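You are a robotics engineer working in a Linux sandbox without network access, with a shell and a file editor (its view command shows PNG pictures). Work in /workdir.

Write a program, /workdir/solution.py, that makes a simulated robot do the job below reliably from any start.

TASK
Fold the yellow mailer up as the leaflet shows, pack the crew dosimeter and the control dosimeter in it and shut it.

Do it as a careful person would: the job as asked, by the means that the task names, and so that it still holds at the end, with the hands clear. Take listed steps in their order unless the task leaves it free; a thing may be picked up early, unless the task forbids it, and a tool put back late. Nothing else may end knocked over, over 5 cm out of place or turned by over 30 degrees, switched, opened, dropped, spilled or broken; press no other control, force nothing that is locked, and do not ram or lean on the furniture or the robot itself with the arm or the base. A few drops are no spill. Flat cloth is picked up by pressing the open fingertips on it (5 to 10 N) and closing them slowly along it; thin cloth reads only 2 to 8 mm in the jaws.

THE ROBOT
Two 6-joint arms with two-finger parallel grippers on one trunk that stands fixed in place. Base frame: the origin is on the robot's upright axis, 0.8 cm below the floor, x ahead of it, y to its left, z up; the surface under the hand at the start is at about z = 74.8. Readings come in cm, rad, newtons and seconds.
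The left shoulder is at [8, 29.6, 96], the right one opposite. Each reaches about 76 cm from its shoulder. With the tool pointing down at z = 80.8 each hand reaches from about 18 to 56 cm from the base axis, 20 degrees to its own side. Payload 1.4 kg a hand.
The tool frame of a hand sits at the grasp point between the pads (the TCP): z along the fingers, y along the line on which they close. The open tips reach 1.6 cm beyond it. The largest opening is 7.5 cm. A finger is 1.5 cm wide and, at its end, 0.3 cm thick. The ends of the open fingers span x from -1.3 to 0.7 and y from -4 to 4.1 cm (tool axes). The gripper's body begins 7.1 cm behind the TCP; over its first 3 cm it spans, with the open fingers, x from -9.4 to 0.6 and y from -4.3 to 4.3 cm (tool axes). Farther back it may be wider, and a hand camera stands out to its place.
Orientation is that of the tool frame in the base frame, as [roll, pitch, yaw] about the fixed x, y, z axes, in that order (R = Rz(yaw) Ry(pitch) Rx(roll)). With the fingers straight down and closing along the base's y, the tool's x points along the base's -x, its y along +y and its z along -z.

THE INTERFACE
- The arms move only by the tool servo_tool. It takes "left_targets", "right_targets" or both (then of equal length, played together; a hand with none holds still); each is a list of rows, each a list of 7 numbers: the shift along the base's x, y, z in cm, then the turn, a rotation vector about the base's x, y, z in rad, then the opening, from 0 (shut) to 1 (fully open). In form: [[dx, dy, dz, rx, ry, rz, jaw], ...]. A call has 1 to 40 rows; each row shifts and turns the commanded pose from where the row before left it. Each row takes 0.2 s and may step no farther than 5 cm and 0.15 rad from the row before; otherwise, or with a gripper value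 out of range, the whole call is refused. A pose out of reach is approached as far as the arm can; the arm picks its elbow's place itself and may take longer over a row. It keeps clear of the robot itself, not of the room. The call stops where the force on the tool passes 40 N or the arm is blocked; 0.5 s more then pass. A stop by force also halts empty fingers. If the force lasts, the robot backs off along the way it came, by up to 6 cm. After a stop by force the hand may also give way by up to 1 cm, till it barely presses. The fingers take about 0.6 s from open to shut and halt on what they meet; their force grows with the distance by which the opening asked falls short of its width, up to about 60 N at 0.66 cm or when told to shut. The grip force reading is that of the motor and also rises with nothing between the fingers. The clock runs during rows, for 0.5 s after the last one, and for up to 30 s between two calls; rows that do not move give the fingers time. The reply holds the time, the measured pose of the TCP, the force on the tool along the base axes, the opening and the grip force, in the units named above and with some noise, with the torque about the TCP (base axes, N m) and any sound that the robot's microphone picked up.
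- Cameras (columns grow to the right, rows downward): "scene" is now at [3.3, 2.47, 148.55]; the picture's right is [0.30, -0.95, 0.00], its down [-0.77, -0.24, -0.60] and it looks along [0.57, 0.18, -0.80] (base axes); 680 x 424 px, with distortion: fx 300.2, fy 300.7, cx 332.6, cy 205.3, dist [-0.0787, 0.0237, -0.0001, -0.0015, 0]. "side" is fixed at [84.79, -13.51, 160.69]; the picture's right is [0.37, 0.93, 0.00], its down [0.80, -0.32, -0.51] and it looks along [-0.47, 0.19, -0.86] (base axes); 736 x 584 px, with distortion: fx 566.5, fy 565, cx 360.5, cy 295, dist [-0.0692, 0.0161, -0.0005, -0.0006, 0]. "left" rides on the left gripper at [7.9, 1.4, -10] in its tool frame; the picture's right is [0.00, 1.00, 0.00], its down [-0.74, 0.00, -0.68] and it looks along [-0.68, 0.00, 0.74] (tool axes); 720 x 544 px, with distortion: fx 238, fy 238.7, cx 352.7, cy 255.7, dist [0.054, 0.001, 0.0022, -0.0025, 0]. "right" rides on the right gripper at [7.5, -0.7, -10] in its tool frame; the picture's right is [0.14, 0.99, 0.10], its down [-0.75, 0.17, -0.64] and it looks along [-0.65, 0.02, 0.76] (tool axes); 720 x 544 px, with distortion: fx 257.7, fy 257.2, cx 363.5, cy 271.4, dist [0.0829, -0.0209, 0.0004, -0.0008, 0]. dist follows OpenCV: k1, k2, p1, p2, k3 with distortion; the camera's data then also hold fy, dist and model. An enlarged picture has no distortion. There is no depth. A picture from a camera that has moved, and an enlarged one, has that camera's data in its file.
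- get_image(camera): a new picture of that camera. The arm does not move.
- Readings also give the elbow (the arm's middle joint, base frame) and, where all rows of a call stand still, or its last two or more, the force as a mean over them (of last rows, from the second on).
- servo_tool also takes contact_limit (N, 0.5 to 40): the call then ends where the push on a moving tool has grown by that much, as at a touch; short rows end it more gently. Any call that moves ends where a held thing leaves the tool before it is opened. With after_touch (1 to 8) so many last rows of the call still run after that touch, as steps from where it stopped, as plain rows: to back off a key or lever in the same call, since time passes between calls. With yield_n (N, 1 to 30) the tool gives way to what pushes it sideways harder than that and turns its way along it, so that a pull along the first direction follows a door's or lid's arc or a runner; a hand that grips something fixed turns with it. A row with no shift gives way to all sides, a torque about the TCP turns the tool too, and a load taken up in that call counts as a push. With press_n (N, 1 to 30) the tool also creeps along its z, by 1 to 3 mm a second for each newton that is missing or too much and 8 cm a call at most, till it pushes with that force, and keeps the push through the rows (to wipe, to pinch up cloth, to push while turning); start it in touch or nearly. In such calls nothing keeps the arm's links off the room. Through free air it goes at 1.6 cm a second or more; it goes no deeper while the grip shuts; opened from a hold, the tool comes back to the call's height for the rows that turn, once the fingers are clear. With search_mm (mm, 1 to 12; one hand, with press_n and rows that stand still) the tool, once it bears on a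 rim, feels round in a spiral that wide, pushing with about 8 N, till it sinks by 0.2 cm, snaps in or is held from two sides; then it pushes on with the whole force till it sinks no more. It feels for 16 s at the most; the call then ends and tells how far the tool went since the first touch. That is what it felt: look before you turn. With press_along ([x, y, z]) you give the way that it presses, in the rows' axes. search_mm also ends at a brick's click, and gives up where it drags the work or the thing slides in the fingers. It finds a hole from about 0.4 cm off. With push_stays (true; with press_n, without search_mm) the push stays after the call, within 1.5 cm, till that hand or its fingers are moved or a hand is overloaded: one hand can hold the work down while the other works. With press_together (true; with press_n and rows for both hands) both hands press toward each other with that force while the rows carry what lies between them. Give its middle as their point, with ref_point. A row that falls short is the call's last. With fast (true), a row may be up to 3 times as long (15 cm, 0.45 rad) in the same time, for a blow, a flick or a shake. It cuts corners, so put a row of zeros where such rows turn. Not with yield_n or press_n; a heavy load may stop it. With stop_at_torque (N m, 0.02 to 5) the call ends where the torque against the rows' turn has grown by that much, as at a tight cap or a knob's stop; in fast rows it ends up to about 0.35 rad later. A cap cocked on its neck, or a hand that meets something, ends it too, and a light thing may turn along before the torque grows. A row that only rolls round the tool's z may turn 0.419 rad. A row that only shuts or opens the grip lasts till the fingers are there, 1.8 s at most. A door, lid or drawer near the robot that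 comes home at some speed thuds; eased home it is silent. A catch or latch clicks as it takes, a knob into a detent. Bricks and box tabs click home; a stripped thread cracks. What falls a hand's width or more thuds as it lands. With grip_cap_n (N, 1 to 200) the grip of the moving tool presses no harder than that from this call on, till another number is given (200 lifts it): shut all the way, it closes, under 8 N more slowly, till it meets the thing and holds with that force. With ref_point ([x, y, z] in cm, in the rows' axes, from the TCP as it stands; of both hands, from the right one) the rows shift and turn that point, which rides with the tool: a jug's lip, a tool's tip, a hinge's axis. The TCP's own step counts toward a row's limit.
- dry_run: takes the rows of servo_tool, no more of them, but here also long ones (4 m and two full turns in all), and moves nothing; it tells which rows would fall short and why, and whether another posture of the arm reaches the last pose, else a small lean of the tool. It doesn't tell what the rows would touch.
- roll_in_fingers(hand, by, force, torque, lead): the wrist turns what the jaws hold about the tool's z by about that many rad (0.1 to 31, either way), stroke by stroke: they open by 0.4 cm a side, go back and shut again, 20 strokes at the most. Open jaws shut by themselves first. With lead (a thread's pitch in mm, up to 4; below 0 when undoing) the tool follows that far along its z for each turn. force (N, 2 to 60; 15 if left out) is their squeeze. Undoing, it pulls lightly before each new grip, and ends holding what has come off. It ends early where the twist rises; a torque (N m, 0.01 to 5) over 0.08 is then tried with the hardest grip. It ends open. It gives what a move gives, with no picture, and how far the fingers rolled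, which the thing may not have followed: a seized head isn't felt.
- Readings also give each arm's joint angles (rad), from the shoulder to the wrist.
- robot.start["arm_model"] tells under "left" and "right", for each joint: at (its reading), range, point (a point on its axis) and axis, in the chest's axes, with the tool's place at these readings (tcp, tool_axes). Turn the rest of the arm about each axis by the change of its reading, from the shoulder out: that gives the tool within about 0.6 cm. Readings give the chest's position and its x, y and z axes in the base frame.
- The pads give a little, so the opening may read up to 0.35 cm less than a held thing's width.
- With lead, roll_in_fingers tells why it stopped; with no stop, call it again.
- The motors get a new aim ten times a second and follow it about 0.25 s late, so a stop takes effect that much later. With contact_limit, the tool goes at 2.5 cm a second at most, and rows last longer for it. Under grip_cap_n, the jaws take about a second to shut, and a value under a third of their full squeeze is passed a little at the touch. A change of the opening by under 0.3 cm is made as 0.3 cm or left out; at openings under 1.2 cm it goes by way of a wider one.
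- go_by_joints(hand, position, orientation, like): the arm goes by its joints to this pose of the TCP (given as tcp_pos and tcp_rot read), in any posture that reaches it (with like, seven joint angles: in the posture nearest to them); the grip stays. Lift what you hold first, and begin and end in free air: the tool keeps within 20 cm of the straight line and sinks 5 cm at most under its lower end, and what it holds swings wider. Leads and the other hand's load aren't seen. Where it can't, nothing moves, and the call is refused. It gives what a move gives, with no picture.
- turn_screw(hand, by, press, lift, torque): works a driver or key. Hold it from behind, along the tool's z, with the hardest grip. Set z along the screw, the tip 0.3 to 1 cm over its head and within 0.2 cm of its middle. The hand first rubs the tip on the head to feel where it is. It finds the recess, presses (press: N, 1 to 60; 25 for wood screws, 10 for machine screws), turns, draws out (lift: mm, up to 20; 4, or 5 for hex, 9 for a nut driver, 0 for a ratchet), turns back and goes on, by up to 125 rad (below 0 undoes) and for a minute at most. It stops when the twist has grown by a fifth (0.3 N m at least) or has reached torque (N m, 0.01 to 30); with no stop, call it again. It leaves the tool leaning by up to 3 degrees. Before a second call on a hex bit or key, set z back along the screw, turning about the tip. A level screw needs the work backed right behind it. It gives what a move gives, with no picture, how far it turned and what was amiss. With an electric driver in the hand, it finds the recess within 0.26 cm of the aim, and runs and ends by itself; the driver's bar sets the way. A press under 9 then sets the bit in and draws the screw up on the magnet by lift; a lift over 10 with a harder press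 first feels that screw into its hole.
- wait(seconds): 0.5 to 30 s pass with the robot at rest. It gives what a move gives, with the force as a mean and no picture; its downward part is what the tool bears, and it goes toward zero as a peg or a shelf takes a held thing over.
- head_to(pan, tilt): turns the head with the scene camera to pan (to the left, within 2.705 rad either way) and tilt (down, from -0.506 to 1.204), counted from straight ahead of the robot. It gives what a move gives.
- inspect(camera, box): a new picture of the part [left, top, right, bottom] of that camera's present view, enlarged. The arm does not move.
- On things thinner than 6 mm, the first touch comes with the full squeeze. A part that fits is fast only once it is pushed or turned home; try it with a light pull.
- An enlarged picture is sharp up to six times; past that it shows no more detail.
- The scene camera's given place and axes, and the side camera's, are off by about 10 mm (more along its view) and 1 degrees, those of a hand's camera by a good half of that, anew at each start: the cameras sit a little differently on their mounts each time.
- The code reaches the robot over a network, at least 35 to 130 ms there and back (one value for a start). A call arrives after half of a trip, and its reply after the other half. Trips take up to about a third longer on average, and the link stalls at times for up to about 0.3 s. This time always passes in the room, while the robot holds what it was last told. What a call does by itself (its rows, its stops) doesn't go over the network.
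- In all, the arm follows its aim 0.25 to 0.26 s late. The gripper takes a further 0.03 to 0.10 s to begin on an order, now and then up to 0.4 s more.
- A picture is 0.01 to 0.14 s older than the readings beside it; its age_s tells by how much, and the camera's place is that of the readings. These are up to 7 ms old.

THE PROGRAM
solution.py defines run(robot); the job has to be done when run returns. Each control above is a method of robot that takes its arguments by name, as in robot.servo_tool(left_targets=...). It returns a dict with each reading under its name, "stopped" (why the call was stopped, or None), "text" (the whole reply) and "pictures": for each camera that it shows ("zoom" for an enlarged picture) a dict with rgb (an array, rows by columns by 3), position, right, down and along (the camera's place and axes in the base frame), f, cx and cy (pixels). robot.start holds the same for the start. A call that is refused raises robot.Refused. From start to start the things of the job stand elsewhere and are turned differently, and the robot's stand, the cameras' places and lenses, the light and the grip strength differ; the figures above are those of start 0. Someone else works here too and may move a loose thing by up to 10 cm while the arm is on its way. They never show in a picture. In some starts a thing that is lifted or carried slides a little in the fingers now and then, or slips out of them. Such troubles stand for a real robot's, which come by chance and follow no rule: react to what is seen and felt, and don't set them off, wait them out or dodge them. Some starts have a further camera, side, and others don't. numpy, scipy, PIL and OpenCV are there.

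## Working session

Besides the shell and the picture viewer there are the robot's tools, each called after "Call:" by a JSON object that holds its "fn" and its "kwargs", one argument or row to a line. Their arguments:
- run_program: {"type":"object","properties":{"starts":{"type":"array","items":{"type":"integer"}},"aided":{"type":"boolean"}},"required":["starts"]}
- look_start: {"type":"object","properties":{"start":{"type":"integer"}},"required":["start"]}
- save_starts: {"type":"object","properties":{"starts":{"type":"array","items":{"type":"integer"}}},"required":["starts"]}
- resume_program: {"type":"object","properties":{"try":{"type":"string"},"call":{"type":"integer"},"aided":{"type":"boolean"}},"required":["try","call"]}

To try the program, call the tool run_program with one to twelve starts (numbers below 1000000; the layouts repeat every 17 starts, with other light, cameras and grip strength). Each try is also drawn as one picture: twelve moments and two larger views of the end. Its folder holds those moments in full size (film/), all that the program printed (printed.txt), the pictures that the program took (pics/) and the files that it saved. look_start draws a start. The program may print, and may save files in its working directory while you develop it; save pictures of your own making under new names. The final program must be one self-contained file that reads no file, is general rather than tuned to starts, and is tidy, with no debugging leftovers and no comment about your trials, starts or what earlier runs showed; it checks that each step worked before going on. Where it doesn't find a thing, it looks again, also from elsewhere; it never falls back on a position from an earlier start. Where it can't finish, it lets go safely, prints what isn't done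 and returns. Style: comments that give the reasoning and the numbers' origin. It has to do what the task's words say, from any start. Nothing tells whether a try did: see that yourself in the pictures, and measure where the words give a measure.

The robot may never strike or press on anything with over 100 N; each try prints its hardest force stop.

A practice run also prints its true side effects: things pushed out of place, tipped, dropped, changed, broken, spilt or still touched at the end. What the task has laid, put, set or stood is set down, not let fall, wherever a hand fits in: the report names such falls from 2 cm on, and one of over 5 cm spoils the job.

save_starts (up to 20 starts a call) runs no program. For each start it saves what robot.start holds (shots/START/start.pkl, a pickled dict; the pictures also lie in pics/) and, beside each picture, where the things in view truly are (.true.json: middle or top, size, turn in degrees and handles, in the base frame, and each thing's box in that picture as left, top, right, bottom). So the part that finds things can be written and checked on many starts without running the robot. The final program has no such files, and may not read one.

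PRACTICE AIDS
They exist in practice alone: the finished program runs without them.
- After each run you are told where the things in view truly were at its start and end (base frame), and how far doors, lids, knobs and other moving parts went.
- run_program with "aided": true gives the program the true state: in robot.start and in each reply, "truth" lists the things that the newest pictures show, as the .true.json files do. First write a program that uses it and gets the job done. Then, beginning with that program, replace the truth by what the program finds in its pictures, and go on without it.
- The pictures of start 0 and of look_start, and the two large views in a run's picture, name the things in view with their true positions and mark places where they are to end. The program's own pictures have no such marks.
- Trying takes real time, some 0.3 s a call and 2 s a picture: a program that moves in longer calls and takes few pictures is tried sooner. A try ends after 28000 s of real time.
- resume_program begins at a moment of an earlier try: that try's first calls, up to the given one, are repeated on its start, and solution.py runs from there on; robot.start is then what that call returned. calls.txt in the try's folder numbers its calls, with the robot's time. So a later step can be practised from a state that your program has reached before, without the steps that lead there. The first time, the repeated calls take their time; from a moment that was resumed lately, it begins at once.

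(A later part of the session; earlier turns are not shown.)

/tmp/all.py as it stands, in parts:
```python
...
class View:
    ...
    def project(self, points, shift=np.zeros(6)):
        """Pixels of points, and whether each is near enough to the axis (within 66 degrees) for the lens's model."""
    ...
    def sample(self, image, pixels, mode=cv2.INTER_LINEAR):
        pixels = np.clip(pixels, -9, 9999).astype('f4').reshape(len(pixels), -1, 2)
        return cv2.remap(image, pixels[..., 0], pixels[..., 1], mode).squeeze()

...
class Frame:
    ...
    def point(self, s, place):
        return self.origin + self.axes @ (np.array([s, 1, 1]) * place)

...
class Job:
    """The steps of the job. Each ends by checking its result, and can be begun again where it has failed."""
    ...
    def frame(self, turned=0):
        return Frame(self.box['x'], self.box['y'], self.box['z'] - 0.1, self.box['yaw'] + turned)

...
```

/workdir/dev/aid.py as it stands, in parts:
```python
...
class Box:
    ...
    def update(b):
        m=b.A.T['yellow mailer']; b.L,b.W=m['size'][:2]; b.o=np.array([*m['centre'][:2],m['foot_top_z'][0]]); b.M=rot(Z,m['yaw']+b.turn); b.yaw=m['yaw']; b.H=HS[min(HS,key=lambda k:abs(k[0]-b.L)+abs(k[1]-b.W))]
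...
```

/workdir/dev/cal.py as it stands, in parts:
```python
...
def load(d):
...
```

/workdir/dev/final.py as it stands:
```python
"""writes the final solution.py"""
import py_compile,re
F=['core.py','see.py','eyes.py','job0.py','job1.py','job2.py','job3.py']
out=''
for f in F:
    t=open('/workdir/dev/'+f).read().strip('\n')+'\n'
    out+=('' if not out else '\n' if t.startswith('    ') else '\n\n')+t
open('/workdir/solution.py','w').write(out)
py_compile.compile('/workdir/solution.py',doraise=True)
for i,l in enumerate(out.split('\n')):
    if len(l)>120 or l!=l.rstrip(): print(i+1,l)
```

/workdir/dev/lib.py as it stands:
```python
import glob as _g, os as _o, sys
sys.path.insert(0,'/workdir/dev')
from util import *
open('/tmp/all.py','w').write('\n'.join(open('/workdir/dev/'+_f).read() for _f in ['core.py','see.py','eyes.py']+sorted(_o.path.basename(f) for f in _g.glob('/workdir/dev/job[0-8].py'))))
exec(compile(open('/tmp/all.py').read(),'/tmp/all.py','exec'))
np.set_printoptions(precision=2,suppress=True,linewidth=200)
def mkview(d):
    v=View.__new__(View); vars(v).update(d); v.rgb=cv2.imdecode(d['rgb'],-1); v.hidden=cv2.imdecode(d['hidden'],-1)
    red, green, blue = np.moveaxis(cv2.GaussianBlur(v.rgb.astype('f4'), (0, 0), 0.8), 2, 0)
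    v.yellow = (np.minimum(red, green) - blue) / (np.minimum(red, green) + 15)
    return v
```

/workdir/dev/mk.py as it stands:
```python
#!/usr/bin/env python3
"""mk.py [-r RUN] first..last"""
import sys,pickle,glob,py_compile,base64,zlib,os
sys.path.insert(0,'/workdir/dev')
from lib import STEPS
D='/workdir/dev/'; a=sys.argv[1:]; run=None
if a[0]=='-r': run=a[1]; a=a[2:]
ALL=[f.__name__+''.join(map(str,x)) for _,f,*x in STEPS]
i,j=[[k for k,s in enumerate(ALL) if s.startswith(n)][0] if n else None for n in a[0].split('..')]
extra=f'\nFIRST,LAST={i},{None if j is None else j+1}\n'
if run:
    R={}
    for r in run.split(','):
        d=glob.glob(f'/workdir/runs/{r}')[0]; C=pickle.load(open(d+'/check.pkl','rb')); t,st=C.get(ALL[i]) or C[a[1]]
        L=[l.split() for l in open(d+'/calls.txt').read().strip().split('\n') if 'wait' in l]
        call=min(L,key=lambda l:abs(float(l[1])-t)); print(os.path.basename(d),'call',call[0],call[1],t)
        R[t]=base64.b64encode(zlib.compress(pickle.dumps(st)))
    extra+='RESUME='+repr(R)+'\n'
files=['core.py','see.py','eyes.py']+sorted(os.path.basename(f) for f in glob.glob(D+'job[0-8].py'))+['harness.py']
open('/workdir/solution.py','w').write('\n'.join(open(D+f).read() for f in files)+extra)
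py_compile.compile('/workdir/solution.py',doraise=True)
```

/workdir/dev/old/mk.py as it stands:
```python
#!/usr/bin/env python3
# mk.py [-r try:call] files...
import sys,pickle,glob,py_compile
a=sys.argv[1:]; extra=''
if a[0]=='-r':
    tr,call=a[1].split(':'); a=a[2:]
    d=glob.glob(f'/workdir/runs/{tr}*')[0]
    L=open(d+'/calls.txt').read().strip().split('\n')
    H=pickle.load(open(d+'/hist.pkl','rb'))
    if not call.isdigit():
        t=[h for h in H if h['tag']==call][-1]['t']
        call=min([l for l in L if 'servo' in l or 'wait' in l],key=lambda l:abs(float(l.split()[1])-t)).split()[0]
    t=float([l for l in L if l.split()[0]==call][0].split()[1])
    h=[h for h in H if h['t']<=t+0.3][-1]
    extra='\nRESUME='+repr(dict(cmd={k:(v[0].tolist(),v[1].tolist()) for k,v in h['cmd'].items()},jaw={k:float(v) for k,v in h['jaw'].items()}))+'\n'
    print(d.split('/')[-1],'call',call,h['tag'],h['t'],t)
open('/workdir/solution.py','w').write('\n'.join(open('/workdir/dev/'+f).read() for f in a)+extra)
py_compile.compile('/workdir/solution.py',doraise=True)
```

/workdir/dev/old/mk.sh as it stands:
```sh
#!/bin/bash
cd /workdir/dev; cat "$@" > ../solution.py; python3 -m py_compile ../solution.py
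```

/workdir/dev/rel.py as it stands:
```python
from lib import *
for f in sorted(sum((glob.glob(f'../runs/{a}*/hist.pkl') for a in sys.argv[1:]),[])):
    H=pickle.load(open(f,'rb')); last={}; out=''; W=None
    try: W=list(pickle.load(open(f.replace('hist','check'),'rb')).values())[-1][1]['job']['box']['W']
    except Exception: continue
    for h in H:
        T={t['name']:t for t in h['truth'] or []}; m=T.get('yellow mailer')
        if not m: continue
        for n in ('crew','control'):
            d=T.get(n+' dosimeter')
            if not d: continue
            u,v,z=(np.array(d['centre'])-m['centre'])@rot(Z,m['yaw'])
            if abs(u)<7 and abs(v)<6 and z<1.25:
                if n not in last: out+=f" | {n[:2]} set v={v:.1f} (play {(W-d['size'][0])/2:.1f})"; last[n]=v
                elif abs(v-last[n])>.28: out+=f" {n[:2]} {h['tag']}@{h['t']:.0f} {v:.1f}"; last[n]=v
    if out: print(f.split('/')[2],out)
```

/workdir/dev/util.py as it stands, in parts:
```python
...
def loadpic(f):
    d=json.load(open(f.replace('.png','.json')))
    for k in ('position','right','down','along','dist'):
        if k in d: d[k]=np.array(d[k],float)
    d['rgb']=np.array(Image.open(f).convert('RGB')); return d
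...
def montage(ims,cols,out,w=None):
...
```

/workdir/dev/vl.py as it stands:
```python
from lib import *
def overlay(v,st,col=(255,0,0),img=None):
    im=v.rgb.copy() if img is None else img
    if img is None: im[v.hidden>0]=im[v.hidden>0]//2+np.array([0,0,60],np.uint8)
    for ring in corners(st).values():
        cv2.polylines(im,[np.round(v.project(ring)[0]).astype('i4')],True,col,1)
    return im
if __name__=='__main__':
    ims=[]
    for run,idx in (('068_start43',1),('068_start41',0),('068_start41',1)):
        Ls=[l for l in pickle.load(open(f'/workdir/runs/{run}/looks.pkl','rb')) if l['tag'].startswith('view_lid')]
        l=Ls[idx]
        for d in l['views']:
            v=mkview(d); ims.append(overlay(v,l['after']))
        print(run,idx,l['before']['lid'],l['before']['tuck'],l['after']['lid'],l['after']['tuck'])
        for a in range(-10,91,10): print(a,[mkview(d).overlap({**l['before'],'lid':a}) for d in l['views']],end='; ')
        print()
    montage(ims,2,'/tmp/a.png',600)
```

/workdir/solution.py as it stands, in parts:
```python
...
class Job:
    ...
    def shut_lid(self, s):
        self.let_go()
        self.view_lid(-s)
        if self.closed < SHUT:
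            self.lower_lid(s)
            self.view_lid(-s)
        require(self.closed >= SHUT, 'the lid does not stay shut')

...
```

Call:
{"fn": "resume_program", "kwargs": {
  "try": "085_start69",
  "call": 225,
  "aided": true
}}

```text
start 69: the program ran to its end; ended at 740 s after 142 calls; force stops 0; side effects: none; picture: runs/094_start69/film.png
truly, at the start (base frame, cm): yellow mailer middle [34.0, 6.8, 74.6], turned 158.0 degrees; crew dosimeter middle [48.6, 28.5, 75.5], turned -20.0 degrees; yellow mailer inside top [33.8, 6.4, 74.7], turned 158.0 degrees; control dosimeter middle [38.6, -32.6, 75.5], turned -73.0 degrees; yellow mailer lid middle [27.6, -9.3, 74.6], turned to -0.0 degrees (shut 90.0, open 0.0); yellow mailer left lid wing middle [36.0, -12.9, 74.6], turned to 0.0 degrees (shut 90.0, open 0.0); yellow mailer front wall middle [37.1, 14.8, 74.6], turned to 0.0 degrees (shut 90.0, open 0.0); yellow mailer back wall middle [30.7, -1.3, 74.6], turned to -0.0 degrees (shut 90.0, open 0.0); yellow mailer right front ear middle [27.6, 18.5, 74.6], turned to -0.0 degrees (shut 90.0, open 0.0); yellow mailer left back ear middle [40.3, -5.0, 74.6], turned to 0.0 degrees (shut 90.0, open 0.0); yellow mailer tuck flap middle [24.5, -17.0, 74.6], turned to -0.0 degrees (shut 90.0, open 0.0); yellow mailer right lid wing middle [19.0, -6.2, 74.6], turned to 0.0 degrees (shut 90.0, open 0.0); yellow mailer right outer wall middle [24.1, 10.7, 74.6], turned to -0.0 degrees (shut 90.0, open 0.0); yellow mailer left front ear middle [46.6, 10.9, 74.6], turned to -0.0 degrees (shut 90.0, open 0.0); yellow mailer right back ear middle [21.3, 2.6, 74.6], turned to 0.0 degrees (shut 90.0, open 0.0); yellow mailer right wall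 top middle [21.3, 11.8, 74.6], turned to -0.0 degrees (shut 90.0, open 0.0)
truly, at the end (base frame, cm): yellow mailer middle [35.4, 5.0, 74.6], turned -89.0 degrees; crew dosimeter middle [34.5, 8.0, 75.7], turned 1.0 degrees; control dosimeter middle [34.4, 1.9, 75.7], turned 1.0 degrees; yellow mailer left wall top middle [35.2, 12.7, 80.2], turned to 88.0 degrees (shut 90.0, open 0.0); yellow mailer left outer wall middle [35.2, 12.9, 77.4], turned to 89.5 degrees (shut 90.0, open 0.0); yellow mailer left inner wall middle [35.2, 12.4, 77.5], turned to 91.8 degrees (shut 90.0, open 0.0); yellow mailer left lid wing middle [35.0, 11.9, 77.9], turned to 93.9 degrees (shut 90.0, open 0.0)
truly, parts that move: yellow mailer lid turns from 90 (shut) to 0 (open) degrees: -0 at the start, -38.7 to 91.2 on the way, 91.2 at the end; yellow mailer left lid wing turns from 90 (shut) to 0 (open) degrees: 0 at the start, -1 to 157.5 on the way, 93.9 at the end; yellow mailer front wall turns from 90 (shut) to 0 (open) degrees: 0 at the start, 0 to 120.9 on the way, 89.4 at the end; yellow mailer back wall turns from 90 (shut) to 0 (open) degrees: -0 at the start, -0 to 146.3 on the way, 90.8 at the end; yellow mailer right front ear turns from 90 (shut) to 0 (open) degrees: -0 at the start, -0 to 164.1 on the way, 89.5 at the end; yellow mailer left back ear turns from 90 (shut) to 0 (open) degrees: 0 at the start, -11.9 to 151.2 on the way, 89.5 at the end; yellow mailer tuck flap turns from 90 (shut) to 0 (open) degrees: -0 at the start, -18.1 to 135.6 on the way, 88.3 at the end; yellow mailer right lid wing turns from 90 (shut) to 0 (open) degrees: 0 at the start, 0 to 156.9 on the way, 93.6 at the end
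DONE [35.4 5.0 74.6] -89/0 lO=90 lT=88 lI=92 lW=94 []
```

```bash
cd /workdir/dev && python3 final.py; python3 rel.py 094; sed -n '/== shut_lid/,$p' ../runs/094_*/log.txt | grep -E "LOOK|RETRY|lower_lid|steer" | sed -E 's/ [lr]([fb]e|O|T|I|W)=(8[0-9]|9[0-9]|10[0-9])//g' | cut -c1-170
```

```text
094_start69  | cr set v=-1.2 (play 1.8) | co set v=-1.3 (play 1.8) cr pinch:1@636 -0.8 co fold_tuck:14@650 -1.1
   LOOK view_lid:5 [399 409] [36.4 5.4 74.3] -88/0 F=88 B=89 lid=5 tuck=60   TRUE [36.5 5.2 74.6] -89/0 F=89 B=91 lid=3 tuck=59
   LOOK view_lid:5 [398 408] [36.4 5.4 74.3] -88/0 F=88 B=89 lid=5 tuck=60   TRUE [36.5 5.2 74.6] -89/0 F=89 B=91 lid=3 tuck=59
678 lower_lid:14 r e[-0.0 -0.0 0.0] F[-3 -2 -1] g5.18 :: [36.5 5.2 74.6] -89/0 F=89 B=91 lid=3 tuck=59
679 lower_lid:16 r e[-0.0 -0.3 -0.5] F[2 1 1] g5.18 :: [36.5 5.2 74.6] -89/0 F=89 B=91 lid=4 tuck=68
681 lower_lid:16 r e[0.1 -0.3 -0.5] F[0 1 1] g4.9 :: [36.5 5.2 74.6] -89/0 F=89 B=91 lid=18 tuck=78
683 lower_lid:16 r e[-0.1 -0.2 -0.5] F[0 1 2] g4.61 :: [36.5 5.2 74.6] -89/0 F=89 B=91 lid=26 tuck=90
684 lower_lid:16 r e[0.1 0.0 -0.0] F[1 0 2] g4.61 :: [36.5 5.2 74.6] -89/0 F=89 B=91 lid=44 tuck=86
687 lower_lid:18 l e[-0.1 0.1 -0.4] F[1 1 -1] :: [36.5 5.2 74.6] -89/0 F=89 B=91 lid=44 tuck=86
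688 lower_lid:19 l e[0.3 0.1 -0.1] F[3 -1 0] :: [36.5 5.2 74.6] -89/0 F=89 B=91 lid=44 tuck=86
689 steer:4 r e[0.6 -0.3 -0.0] F[0 1 2] g4.07 l e[-0.2 0.1 -0.2] F[1 1 1] :: [36.3 5.1 74.6] -88/0 F=89 B=91 lid=50 tuck=113
691 steer:4 r e[0.6 -0.3 -0.2] F[-1 -0 0] g3.38 l e[-0.2 0.1 -0.1] F[2 0 -1] :: [36.2 5.2 74.6] -88/0 F=89 B=91 lid=54 tuck=122
692 steer:4 r e[0.7 -0.4 -0.2] F[-1 -1 2] g2.81 l e[-0.2 0.1 -0.1] F[2 0 2] :: [36.1 5.2 74.6] -88/0 F=89 B=91 lid=57 tuck=134
694 steer:4 r e[0.8 -0.3 0.1] F[-1 -2 2] g2.92 l e[-0.3 0.2 -0.2] F[4 1 4] :: [36.0 5.2 74.6] -88/0 F=89 B=91 lid=59 tuck=136
695 steer:4 r e[1.0 -0.3 0.6] F[-0 0 2] g3.2 l e[-0.3 0.2 -0.2] F[1 0 1] :: [36.0 5.2 74.6] -88/0 F=89 B=91 lid=61 tuck=131
696 steer:4 r e[1.1 -0.3 0.6] F[-1 -0 2] g3.28 l e[-0.4 0.2 -0.2] F[2 0 2] :: [36.0 5.2 74.6] -89/0 F=90 B=91 lid=67 tuck=131
698 lower_lid:24 r e[0.2 -0.4 -0.1] F[-1 -1 1] g5.11 l e[-0.1 0.0 0.1] F[-2 1 0] :: [35.7 5.1 74.6] -88/0 F=89 B=91 lid=73 tuck=101
699 lower_lid:24 r e[0.3 -0.4 -0.2] F[0 -1 2] g5.15 l e[-0.1 0.1 0.2] F[0 0 -1] :: [35.4 5.0 74.6] -89/0 F=89 B=91 lid=76 tuck=100
700 lower_lid:24 r e[0.4 -0.4 -0.2] F[-1 -0 1] g5.11 l e[-0.1 0.1 0.2] F[-0 1 -1] :: [35.4 5.0 74.6] -89/0 F=89 B=91 lid=82 tuck=97
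702 lower_lid:25 r e[-0.2 -0.5 -0.2] F[0 -1 9] g5.11 :: [35.4 5.0 74.6] -89/0 F=89 B=91 lid=91 tuck=88
727 lower_lid:27 r e[0.1 -0.0 0.0] F[0 0 -1] l e[-0.3 -0.1 -0.0] F[-1 -0 0] :: [35.4 5.0 74.6] -89/0 F=89 B=91 lid=91 tuck=88
   LOOK view_lid:5 [345 348] [35.2 5.2 74.3] -88/0 F=88 B=89 lid=91 tuck=85   TRUE [35.4 5.0 74.6] -89/0 F=89 B=91 lid=91 tuck=88
   LOOK view_lid:5 [322 326] [35.2 5.2 74.3] -88/0 F=88 B=89 lid=91 tuck=90   TRUE [35.4 5.0 74.6] -89/0 F=89 B=91 lid=91 tuck=88
   LOOK leave:4 [263 284] [35.2 5.2 74.3] -88/0 F=88 B=89 lid=91 tuck=90   TRUE [35.4 5.0 74.6] -89/0
```

```bash
cd /workdir/dev && python3 mk.py ..make_room
```

```text
(no output)
```

Call:
{"fn": "run_program", "kwargs": {
  "starts": [212],
  "aided": true
}}

```text
start 212: the program ran to its end; ended at 67 s after 57 calls; force stops 0; side effects: none; picture: runs/095_start212/film.png
truly, at the start (base frame, cm): yellow mailer middle [42.3, 14.4, 74.8], turned -100.0 degrees; crew dosimeter middle [57.0, 46.3, 75.5], turned 93.0 degrees; yellow mailer inside top [42.7, 14.3, 74.9], turned -100.0 degrees; control dosimeter middle [71.0, -13.6, 75.5], turned -82.0 degrees; yellow mailer left front ear middle [35.5, 26.8, 74.8], turned to -0.0 degrees (shut 90.0, open 0.0); yellow mailer left inner wall middle [45.3, 31.7, 74.8], turned to 0.0 degrees (shut 90.0, open 0.0); yellow mailer left wall top middle [44.8, 28.7, 74.8], turned to 0.0 degrees (shut 90.0, open 0.0); yellow mailer left outer wall middle [44.3, 25.6, 74.8], turned to 0.0 degrees (shut 90.0, open 0.0); yellow mailer right inner wall middle [39.2, -2.9, 74.8], turned to 0.0 degrees (shut 90.0, open 0.0); yellow mailer front wall middle [33.5, 15.9, 74.8], turned to 0.0 degrees (shut 90.0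, open 0.0)
truly, at the end (base frame, cm): yellow mailer middle [42.3, 14.4, 74.8], turned -100.0 degrees; crew dosimeter middle [57.0, 46.3, 75.5], turned 93.0 degrees; yellow mailer inside top [42.7, 14.3, 74.9], turned -100.0 degrees; control dosimeter middle [71.0, -13.6, 75.5], turned -82.0 degrees; yellow mailer left front ear middle [35.5, 26.8, 74.8], turned to -0.0 degrees (shut 90.0, open 0.0); yellow mailer left inner wall middle [45.3, 31.7, 74.8], turned to 0.0 degrees (shut 90.0, open 0.0); yellow mailer left wall top middle [44.8, 28.7, 74.8], turned to 0.0 degrees (shut 90.0, open 0.0); yellow mailer left outer wall middle [44.3, 25.6, 74.8], turned to 0.0 degrees (shut 90.0, open 0.0); yellow mailer front wall middle [33.5, 15.9, 74.8], turned to 0.0 degrees (shut 90.0, open 0.0); yellow mailer left back ear middle [52.9, 23.7, 74.8], turned to 0.0 degrees (shut 90.0, open 0.0)
truly, parts that move: yellow mailer left front ear turns from 90 (shut) to 0 (open) degrees: -0 at the start, -0 to -0 on the way, -0 at the end; yellow mailer left inner wall turns from 90 (shut) to 0 (open) degrees: 0 at the start, 0 to 0 on the way, 0 at the end; yellow mailer left wall top turns from 90 (shut) to 0 (open) degrees: 0 at the start, 0 to 0 on the way, 0 at the end; yellow mailer left outer wall turns from 90 (shut) to 0 (open) degrees: 0 at the start, 0 to 0 on the way, 0 at the end; yellow mailer right inner wall turns from 90 (shut) to 0 (open) degrees: 0 at the start, 0 to 0 on the way, 0 at the end; yellow mailer front wall turns from 90 (shut) to 0 (open) degrees: 0 at the start, 0 to 0 on the way, 0 at the end; yellow mailer left back ear turns from 90 (shut) to 0 (open) degrees: 0 at the start, 0 to 0 on the way, 0 at the end; yellow mailer right outer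 wall turns from 90 (shut) to 0 (open) degrees: 0 at the start, 0 to 0 on the way, 0 at the end
DONE [42.3 14.4 74.8] -100/0  []
```

```bash
cd /workdir/dev && cat > ajar.py <<'E'
"""harness build that starts at shut_lid on the ajar box at the end of 087_start212"""
import os,pickle,glob,base64,zlib
os.system('python3 mk.py shut_lid..')
d=sorted(glob.glob('../runs/09*_start212/check.pkl'))[0]; t,st=pickle.load(open(d,'rb'))['end']
b=st['job']['box']
for k in b:
    if k not in('L','W','H','x','y','z','yaw','tilt'): b[k]=90
b.update(x=42.8,y=0,yaw=-88,front=88,back=89)
open('../solution.py','a').write('RESUME='+repr({0:base64.b64encode(zlib.compress(pickle.dumps(st)))})+'\n')
print(d,{k:round(float(b[k]),1) for k in 'LWHz'})
E
python3 ajar.py
```

```text
../runs/095_start212/check.pkl {'L': 17.5, 'W': 12.5, 'H': 5.7, 'z': 74.7}
```

Call:
{"fn": "resume_program", "kwargs": {
  "try": "087_start212",
  "call": 345,
  "aided": true
}}

```text
start 212: the program ran to its end; ended at 797 s after 36 calls; force stops 0; side effects: none; picture: runs/096_start212/film.png
truly, at the start (base frame, cm): yellow mailer middle [42.3, 14.4, 74.8], turned -100.0 degrees; crew dosimeter middle [57.0, 46.3, 75.5], turned 93.0 degrees; yellow mailer inside top [42.7, 14.3, 74.9], turned -100.0 degrees; control dosimeter middle [71.0, -13.6, 75.5], turned -82.0 degrees; yellow mailer left front ear middle [35.5, 26.8, 74.8], turned to -0.0 degrees (shut 90.0, open 0.0); yellow mailer left inner wall middle [45.3, 31.7, 74.8], turned to 0.0 degrees (shut 90.0, open 0.0); yellow mailer left wall top middle [44.8, 28.7, 74.8], turned to 0.0 degrees (shut 90.0, open 0.0); yellow mailer left outer wall middle [44.3, 25.6, 74.8], turned to 0.0 degrees (shut 90.0, open 0.0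); yellow mailer right inner wall middle [39.2, -2.9, 74.8], turned to 0.0 degrees (shut 90.0, open 0.0); yellow mailer front wall middle [33.5, 15.9, 74.8], turned to 0.0 degrees (shut 90.0, open 0.0)
truly, at the end (base frame, cm): yellow mailer middle [42.9, -0.2, 74.8], turned -87.0 degrees; crew dosimeter middle [41.1, 2.7, 75.7], turned 3.0 degrees; control dosimeter middle [41.5, -3.2, 75.7], turned -177.0 degrees; yellow mailer left wall top middle [42.5, 8.2, 80.5], turned to 86.5 degrees (shut 90.0, open 0.0); yellow mailer left front ear middle [39.0, 8.0, 77.5], turned to 89.5 degrees (shut 90.0, open 0.0); yellow mailer left outer wall middle [42.5, 8.4, 77.6], turned to 89.5 degrees (shut 90.0, open 0.0); yellow mailer left inner wall middle [42.5, 7.9, 77.7], turned to 92.7 degrees (shut 90.0, open 0.0); yellow mailer left lid wing middle [42.3, 7.2, 79.0], turned to 98.9 degrees (shut 90.0, open 0.0); yellow mailer right front ear middle [39.8, -8.7, 77.5], turned to 89.5 degrees (shut 90.0, open 0.0); yellow mailer right wall top middle [43.3, -8.6, 80.5], turned to 86.6 degrees (shut 90.0, open 0.0); yellow mailer right outer wall middle [43.3, -8.8, 77.6], turned to 89.5 degrees (shut 90.0, open 0.0); yellow mailer right lid wing middle [43.0, -7.8, 79.0], turned to 95.2 degrees (shut 90.0, open 0.0); yellow mailer right inner wall middle [43.2, -8.3, 77.7], turned to 92.6 degrees (shut 90.0, open 0.0); yellow mailer tuck flap middle [37.1, -0.5, 79.2], turned to 93.6 degrees (shut 90.0, open 0.0); yellow mailer lid middle [43.1, -0.2, 81.1], turned to 84.9 degrees (shut 90.0, open 0.0); yellow mailer front wall middle [36.7, -0.5, 77.6], turned to 89.4 degrees (shut 90.0, open 0.0)
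truly, parts that move: yellow mailer left front ear turns from 90 (shut) to 0 (open) degrees: -0 at the start, -0 to 159.2 on the way, 89.5 at the end; yellow mailer left inner wall turns from 90 (shut) to 0 (open) degrees: 0 at the start, 0 to 114.2 on the way, 92.7 at the end; yellow mailer left wall top turns from 90 (shut) to 0 (open) degrees: 0 at the start, 0 to 103.4 on the way, 86.5 at the end; yellow mailer left outer wall turns from 90 (shut) to 0 (open) degrees: 0 at the start, -2.1 to 90.5 on the way, 89.5 at the end; yellow mailer right inner wall turns from 90 (shut) to 0 (open) degrees: 0 at the start, 0 to 109.1 on the way, 92.6 at the end; yellow mailer front wall turns from 90 (shut) to 0 (open) degrees: 0 at the start, 0 to 106.3 on the way, 89.4 at the end; yellow mailer left back ear turns from 90 (shut) to 0 (open) degrees: 0 at the start, -9.6 to 158.2 on the way, 89.5 at the end; yellow mailer right outer wall turns from 90 (shut) to 0 (open) degrees: 0 at the start, 0 to 90.5 on the way, 89.5 at the end
FAILED [42.9 -0.2 74.8] -87/0 lid=85 tuck=94 lfe=90 lbe=90 lO=90 lT=86 lI=93 lW=99 rfe=90 rbe=90 rO=90 rT=87 rI=93 rW=95 ['shut_lid1: the mailer does not look as it should', 'shut_lid1: the mailer does not look as it should', 'shut_lid1: the mailer does not look as it should']
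```

```bash
cd /workdir/dev && python3 final.py; python3 rel.py 096; cat ../runs/096_*/log.txt | grep -E "LOOK|RETRY|lower_lid|steer" | sed -E 's/ [lr]([fb]e|O|T|I|W)=(8[0-9]|9[0-9]|10[0-9])//g' | cut -c1-170 | head -40
```

```text
096_start212  | cr set v=-1.6 (play 2.0) | co set v=-1.6 (play 2.0)
   LOOK view_lid:5 [9 354] [42.8 0.0 74.7] -88/0 F=88 B=89 lid=90 tuck=90   TRUE [42.9 -0.2 74.8] -87/0 F=89 B=89 lid=85 tuck=94
RETRY the mailer does not look as it should
   LOOK view_lid:5 [9 351] [42.8 0.0 74.7] -88/0 F=88 B=89 lid=90 tuck=90   TRUE [42.9 -0.2 74.8] -87/0 F=89 B=89 lid=85 tuck=94
RETRY the mailer does not look as it should
   LOOK view_lid:5 [7 351] [42.8 0.0 74.7] -88/0 F=88 B=89 lid=90 tuck=90   TRUE [42.9 -0.2 74.8] -87/0 F=89 B=89 lid=85 tuck=94
RETRY the mailer does not look as it should
```

```bash
cd /workdir/dev && cat > q.py <<'E'
from vl import *
for r in ('095','096'):
    f=sorted(glob.glob(f'../runs/{r}_start212/pics/*_scene.png'))[-1]; c=loadpic(f); print(r,c['position'],np.round(c['along'],4).tolist(),c['f'],c['cx'],c['cy'])
l=pickle.load(open('../runs/096_start212/looks.pkl','rb'))[0]
montage([overlay(mkview(d),l['after']) for d in l['views']],2,'/tmp/a.png',560)
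E
python3 q.py
```

```text
095 [  2.8    0.01 147.63] [0.4978, 0.0006, -0.8673] 367.1 338.4 199.3
096 [  2.8   -0.   147.63] [0.4978, -0.0004, -0.8673] 367.1 338.4 199.3
```

View /tmp/a.png

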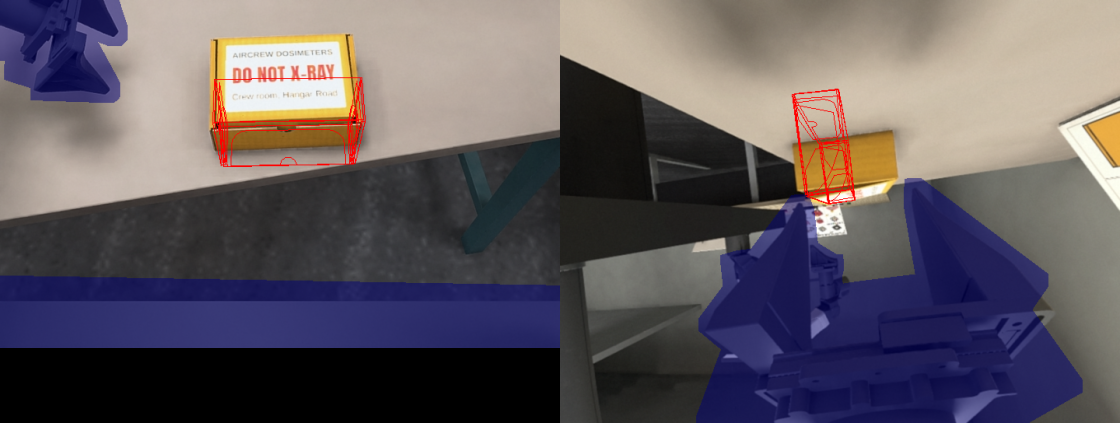

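```bash
cd /workdir/dev && sed -i "s/'yaw','tilt')/'yaw','tilt','floor')/" ajar.py && python3 ajar.py
```

```text
../runs/095_start212/check.pkl {'L': 17.5, 'W': 12.5, 'H': 5.7, 'z': 74.7}
```

Call:
{"fn": "resume_program", "kwargs": {
  "try": "087_start212",
  "call": 345,
  "aided": true
}}

```text
start 212: the program ran to its end; ended at 765 s after 13 calls; force stops 0; side effects: none; picture: runs/097_start212/film.png
truly, at the start (base frame, cm): yellow mailer middle [42.3, 14.4, 74.8], turned -100.0 degrees; crew dosimeter middle [57.0, 46.3, 75.5], turned 93.0 degrees; yellow mailer inside top [42.7, 14.3, 74.9], turned -100.0 degrees; control dosimeter middle [71.0, -13.6, 75.5], turned -82.0 degrees; yellow mailer left front ear middle [35.5, 26.8, 74.8], turned to -0.0 degrees (shut 90.0, open 0.0); yellow mailer left inner wall middle [45.3, 31.7, 74.8], turned to 0.0 degrees (shut 90.0, open 0.0); yellow mailer left wall top middle [44.8, 28.7, 74.8], turned to 0.0 degrees (shut 90.0, open 0.0); yellow mailer left outer wall middle [44.3, 25.6, 74.8], turned to 0.0 degrees (shut 90.0, open 0.0); yellow mailer right inner wall middle [39.2, -2.9, 74.8], turned to 0.0 degrees (shut 90.0, open 0.0); yellow mailer front wall middle [33.5, 15.9, 74.8], turned to 0.0 degrees (shut 90.0, open 0.0)
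truly, at the end (base frame, cm): yellow mailer middle [42.9, -0.2, 74.8], turned -87.0 degrees; crew dosimeter middle [41.1, 2.7, 75.7], turned 3.0 degrees; control dosimeter middle [41.5, -3.2, 75.7], turned -177.0 degrees; yellow mailer left wall top middle [42.5, 8.2, 80.5], turned to 86.5 degrees (shut 90.0, open 0.0); yellow mailer left front ear middle [39.0, 8.0, 77.5], turned to 89.5 degrees (shut 90.0, open 0.0)
truly, parts that move: yellow mailer left front ear turns from 90 (shut) to 0 (open) degrees: -0 at the start, -0 to 89.5 on the way, 89.5 at the end; yellow mailer left inner wall turns from 90 (shut) to 0 (open) degrees: 0 at the start, 0 to 92.7 on the way, 92.7 at the end; yellow mailer left wall top turns from 90 (shut) to 0 (open) degrees: 0 at the start, 0 to 86.5 on the way, 86.5 at the end; yellow mailer left outer wall turns from 90 (shut) to 0 (open) degrees: 0 at the start, 0 to 89.5 on the way, 89.5 at the end; yellow mailer right inner wall turns from 90 (shut) to 0 (open) degrees: 0 at the start, 0 to 92.6 on the way, 92.6 at the end; yellow mailer front wall turns from 90 (shut) to 0 (open) degrees: 0 at the start, 0 to 89.4 on the way, 89.4 at the end; yellow mailer left lid wing turns from 90 (shut) to 0 (open) degrees: 98.9 at the start, 98.9 to 98.9 on the way, 98.9 at the end; yellow mailer lid turns from 90 (shut) to 0 (open) degrees: 84.9 at the start, 84.9 to 84.9 on the way, 84.9 at the end
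DONE [42.9 -0.2 74.8] -87/0 lfe=90 lT=86 []
```

```bash
cd /workdir/dev && python3 final.py; python3 rel.py 097; cat ../runs/097_*/log.txt | grep -E "LOOK|RETRY|lower_lid|steer" | sed -E 's/ [lr]([fb]e|O|T|I|W)=(8[0-9]|9[0-9]|10[0-9])//g' | cut -c1-150 | head -26
```

```text
097_start212  | cr set v=-1.6 (play 2.0) | co set v=-1.6 (play 2.0)
   LOOK view_lid:5 [337 344] [42.6 0.5 74.7] -86/0 F=88 B=89 lid=87 tuck=90   TRUE [42.9 -0.2 74.8] -87/0 F=89 B=89 lid=85 tuck=94
   LOOK view_lid:5 [338 345] [42.6 0.5 74.7] -86/0 F=88 B=89 lid=93 tuck=90   TRUE [42.9 -0.2 74.8] -87/0 F=89 B=89 lid=85 tuck=94
   LOOK leave:4 [302 306] [42.7 0.5 74.7] -86/0 F=88 B=89 lid=93 tuck=90   TRUE [42.9 -0.2 74.8] -87/0
```

```bash
cd /workdir/dev && cat > q.py <<'E'
from lib import *
for f in sorted(glob.glob('../runs/08[1-9]*/looks.pkl')+glob.glob('../runs/09[0347]*/looks.pkl')+glob.glob('../runs/07[57]*/looks.pkl')):
    try: Ls=pickle.load(open(f,'rb'))
    except Exception: print(f,'unreadable'); continue
    Ls=[l for l in Ls if l['tag'].startswith(('view_lid','leave')) and l['after']['lid']>80 and l['after']!=l['before']]
    out=''
    for l in Ls[-3:]:
        v=mkview(l['views'][0]); J=Job.__new__(Job); J.box=l['after']; L,W,H=J.sizes
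        vs=np.arange(-W/2,W/2,.05)
        P=np.array([[J.frame().point(1,(u,x,H)) for x in vs] for u in np.linspace(-L/4,L/4,9)])
        y=np.median(v.sample(v.yellow,v.project(P.reshape(-1,3))[0].reshape(9,-1,2)),axis=0)
        w=y<(np.median(y)+y.max())/2
        n=len(vs)//2; a=n-np.argmin(w[n::-1]); b=n+np.argmin(w[n:])
        out+=' | near %.2f far %.2f  near/W %.3f mid %.2f'%(vs[a]+W/2,W/2-vs[b],vs[a]/W+.5,(vs[a]+vs[b])/2)
    if out: print(f[8:20],'W=%.1f'%W,'true',l['truth']['lid']['now'],out)
E
python3 q.py
```

```text
075_start38/ W=12.9 true 91.2  | near 1.25 far 1.10  near/W 0.097 mid 0.07
075_start46/ W=10.7 true 90.8  | near 1.15 far 1.10  near/W 0.108 mid 0.02
075_start51/ W=11.9 true 90.8  | near 1.25 far 1.08  near/W 0.105 mid 0.09
077_start47/ W=12.4 true 91.1  | near 1.30 far 0.99  near/W 0.104 mid 0.15
077_start49/ W=11.3 true 91.0  | near 1.20 far 1.05  near/W 0.106 mid 0.08
077_start50/ W=12.0 true 91.5  | near 1.30 far 1.03  near/W 0.109 mid 0.13
081_start52/ W=12.1 true 91.3  | near 1.30 far 1.05  near/W 0.108 mid 0.12
081_start56/ W=11.0 true 91.1  | near 1.15 far 1.11  near/W 0.105 mid 0.02
081_start57/ W=12.7 true 90.5  | near 1.20 far 1.09  near/W 0.094 mid 0.06
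081_start58/ W=12.3 true 90.5  | near 1.20 far 1.14  near/W 0.098 mid 0.03
081_start59/ W=12.6 true 91.5  | near 1.30 far 1.07  near/W 0.103 mid 0.11
082_start53/ W=12.9 true 90.9  | near 1.30 far 0.99  near/W 0.101 mid 0.16
082_start54/ W=11.5 true 90.9  | near 1.20 far 1.08  near/W 0.105 mid 0.06
082_start60/ W=12.8 true 90.6  | near 1.20 far 1.19  near/W 0.093 mid 0.00
082_start61/ W=12.8 true 91.0  | near 1.30 far 1.05  near/W 0.102 mid 0.13
082_start62/ W=11.5 true 90.9  | near 1.20 far 1.09  near/W 0.104 mid 0.06
082_start63/ W=10.7 true 90.8  | near 1.15 far 1.07  near/W 0.108 mid 0.04
085_start64/ W=12.5 true 90.9  | near 1.30 far 1.04  near/W 0.104 mid 0.13 | near 1.25 far 1.09  near/W 0.100 mid 0.08 | near 1.20 far 1.14  near/W 0.096 mid 0.03
085_start65/ W=12.0 true 91.5  | near 1.25 far 1.12  near/W 0.104 mid 0.07 | near 1.30 far 1.07  near/W 0.109 mid 0.12 | near 1.25 far 1.17  near/W 0.104 mid 0.04
085_start66/ W=11.3 true 90.8  | near 1.15 far 1.09  near/W 0.102 mid 0.03 | near 1.15 far 1.09  near/W 0.102 mid 0.03 | near 1.15 far 4.59  near/W 0.102 mid -1.72
085_start67/ W=11.9 true 91.5  | near 1.25 far 1.07  near/W 0.105 mid 0.09 | near 1.25 far 1.07  near/W 0.105 mid 0.09 | near 1.25 far 1.12  near/W 0.105 mid 0.06
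085_start68/ W=11.9 true 90.7  | near 1.20 far 1.15  near/W 0.100 mid 0.03 | near 1.20 far 1.15  near/W 0.100 mid 0.03 | near 1.20 far 1.15  near/W 0.100 mid 0.03
085_start69/ W=12.1 true 91.4  | near 1.30 far 1.10  near/W 0.107 mid 0.10 | near 1.30 far 1.05  near/W 0.107 mid 0.13 | near 1.25 far 1.10  near/W 0.103 mid 0.08
085_start72/ W=12.8 true 91.5  | near 1.25 far 1.09  near/W 0.097 mid 0.08 | near 1.25 far 1.09  near/W 0.097 mid 0.08 | near 1.25 far 1.09  near/W 0.097 mid 0.08
085_start73/ W=11.0 true 91.2  | near 1.25 far 1.05  near/W 0.114 mid 0.10 | near 1.20 far 1.05  near/W 0.109 mid 0.08 | near 1.15 far 4.60  near/W 0.105 mid -1.72
085_start74/ W=12.7 true 90.6  | near 1.20 far 1.14  near/W 0.094 mid 0.03 | near 1.20 far 1.14  near/W 0.094 mid 0.03 | near 1.20 far 1.14  near/W 0.094 mid 0.03
085_start75/ W=12.3 true 90.5  | near 1.20 far 1.11  near/W 0.097 mid 0.04 | near 1.20 far 1.06  near/W 0.097 mid 0.07 | near 1.20 far 1.16  near/W 0.097 mid 0.02
085_start76/ W=12.6 true 91.5  | near 1.35 far 0.98  near/W 0.107 mid 0.19 | near 1.25 far 1.13  near/W 0.099 mid 0.06 | near 1.25 far 1.08  near/W 0.099 mid 0.09
085_start79/ W=11.6 true 91.5  | near 1.25 far 1.06  near/W 0.108 mid 0.10 | near 1.25 far 1.11  near/W 0.108 mid 0.07 | near 1.25 far 1.11  near/W 0.108 mid 0.07
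089_start72/ W=12.8 true 91.5  | near 1.20 far 1.09  near/W 0.093 mid 0.05 | near 1.25 far 1.09  near/W 0.097 mid 0.08 | near 1.25 far 1.04  near/W 0.097 mid 0.10
090_start69/ W=12.1 true 91.5  | near 1.25 far 1.10  near/W 0.103 mid 0.08 | near 1.30 far 1.05  near/W 0.107 mid 0.13 | near 1.30 far 1.10  near/W 0.107 mid 0.10
093_start69/ W=12.1 true 91.5  | near 1.30 far 1.05  near/W 0.107 mid 0.13 | near 1.30 far 1.05  near/W 0.107 mid 0.13 | near 1.25 far 1.10  near/W 0.103 mid 0.08
094_start69/ W=12.1 true 91.2  | near 1.25 far 1.10  near/W 0.103 mid 0.08 | near 1.25 far 1.10  near/W 0.103 mid 0.08 | near 1.25 far 1.15  near/W 0.103 mid 0.05
097_start212 W=12.5 true 84.9  | near 2.45 far 0.67  near/W 0.196 mid 0.89 | near 2.45 far 0.62  near/W 0.196 mid 0.92 | near 2.40 far 0.72  near/W 0.192 mid 0.84
```

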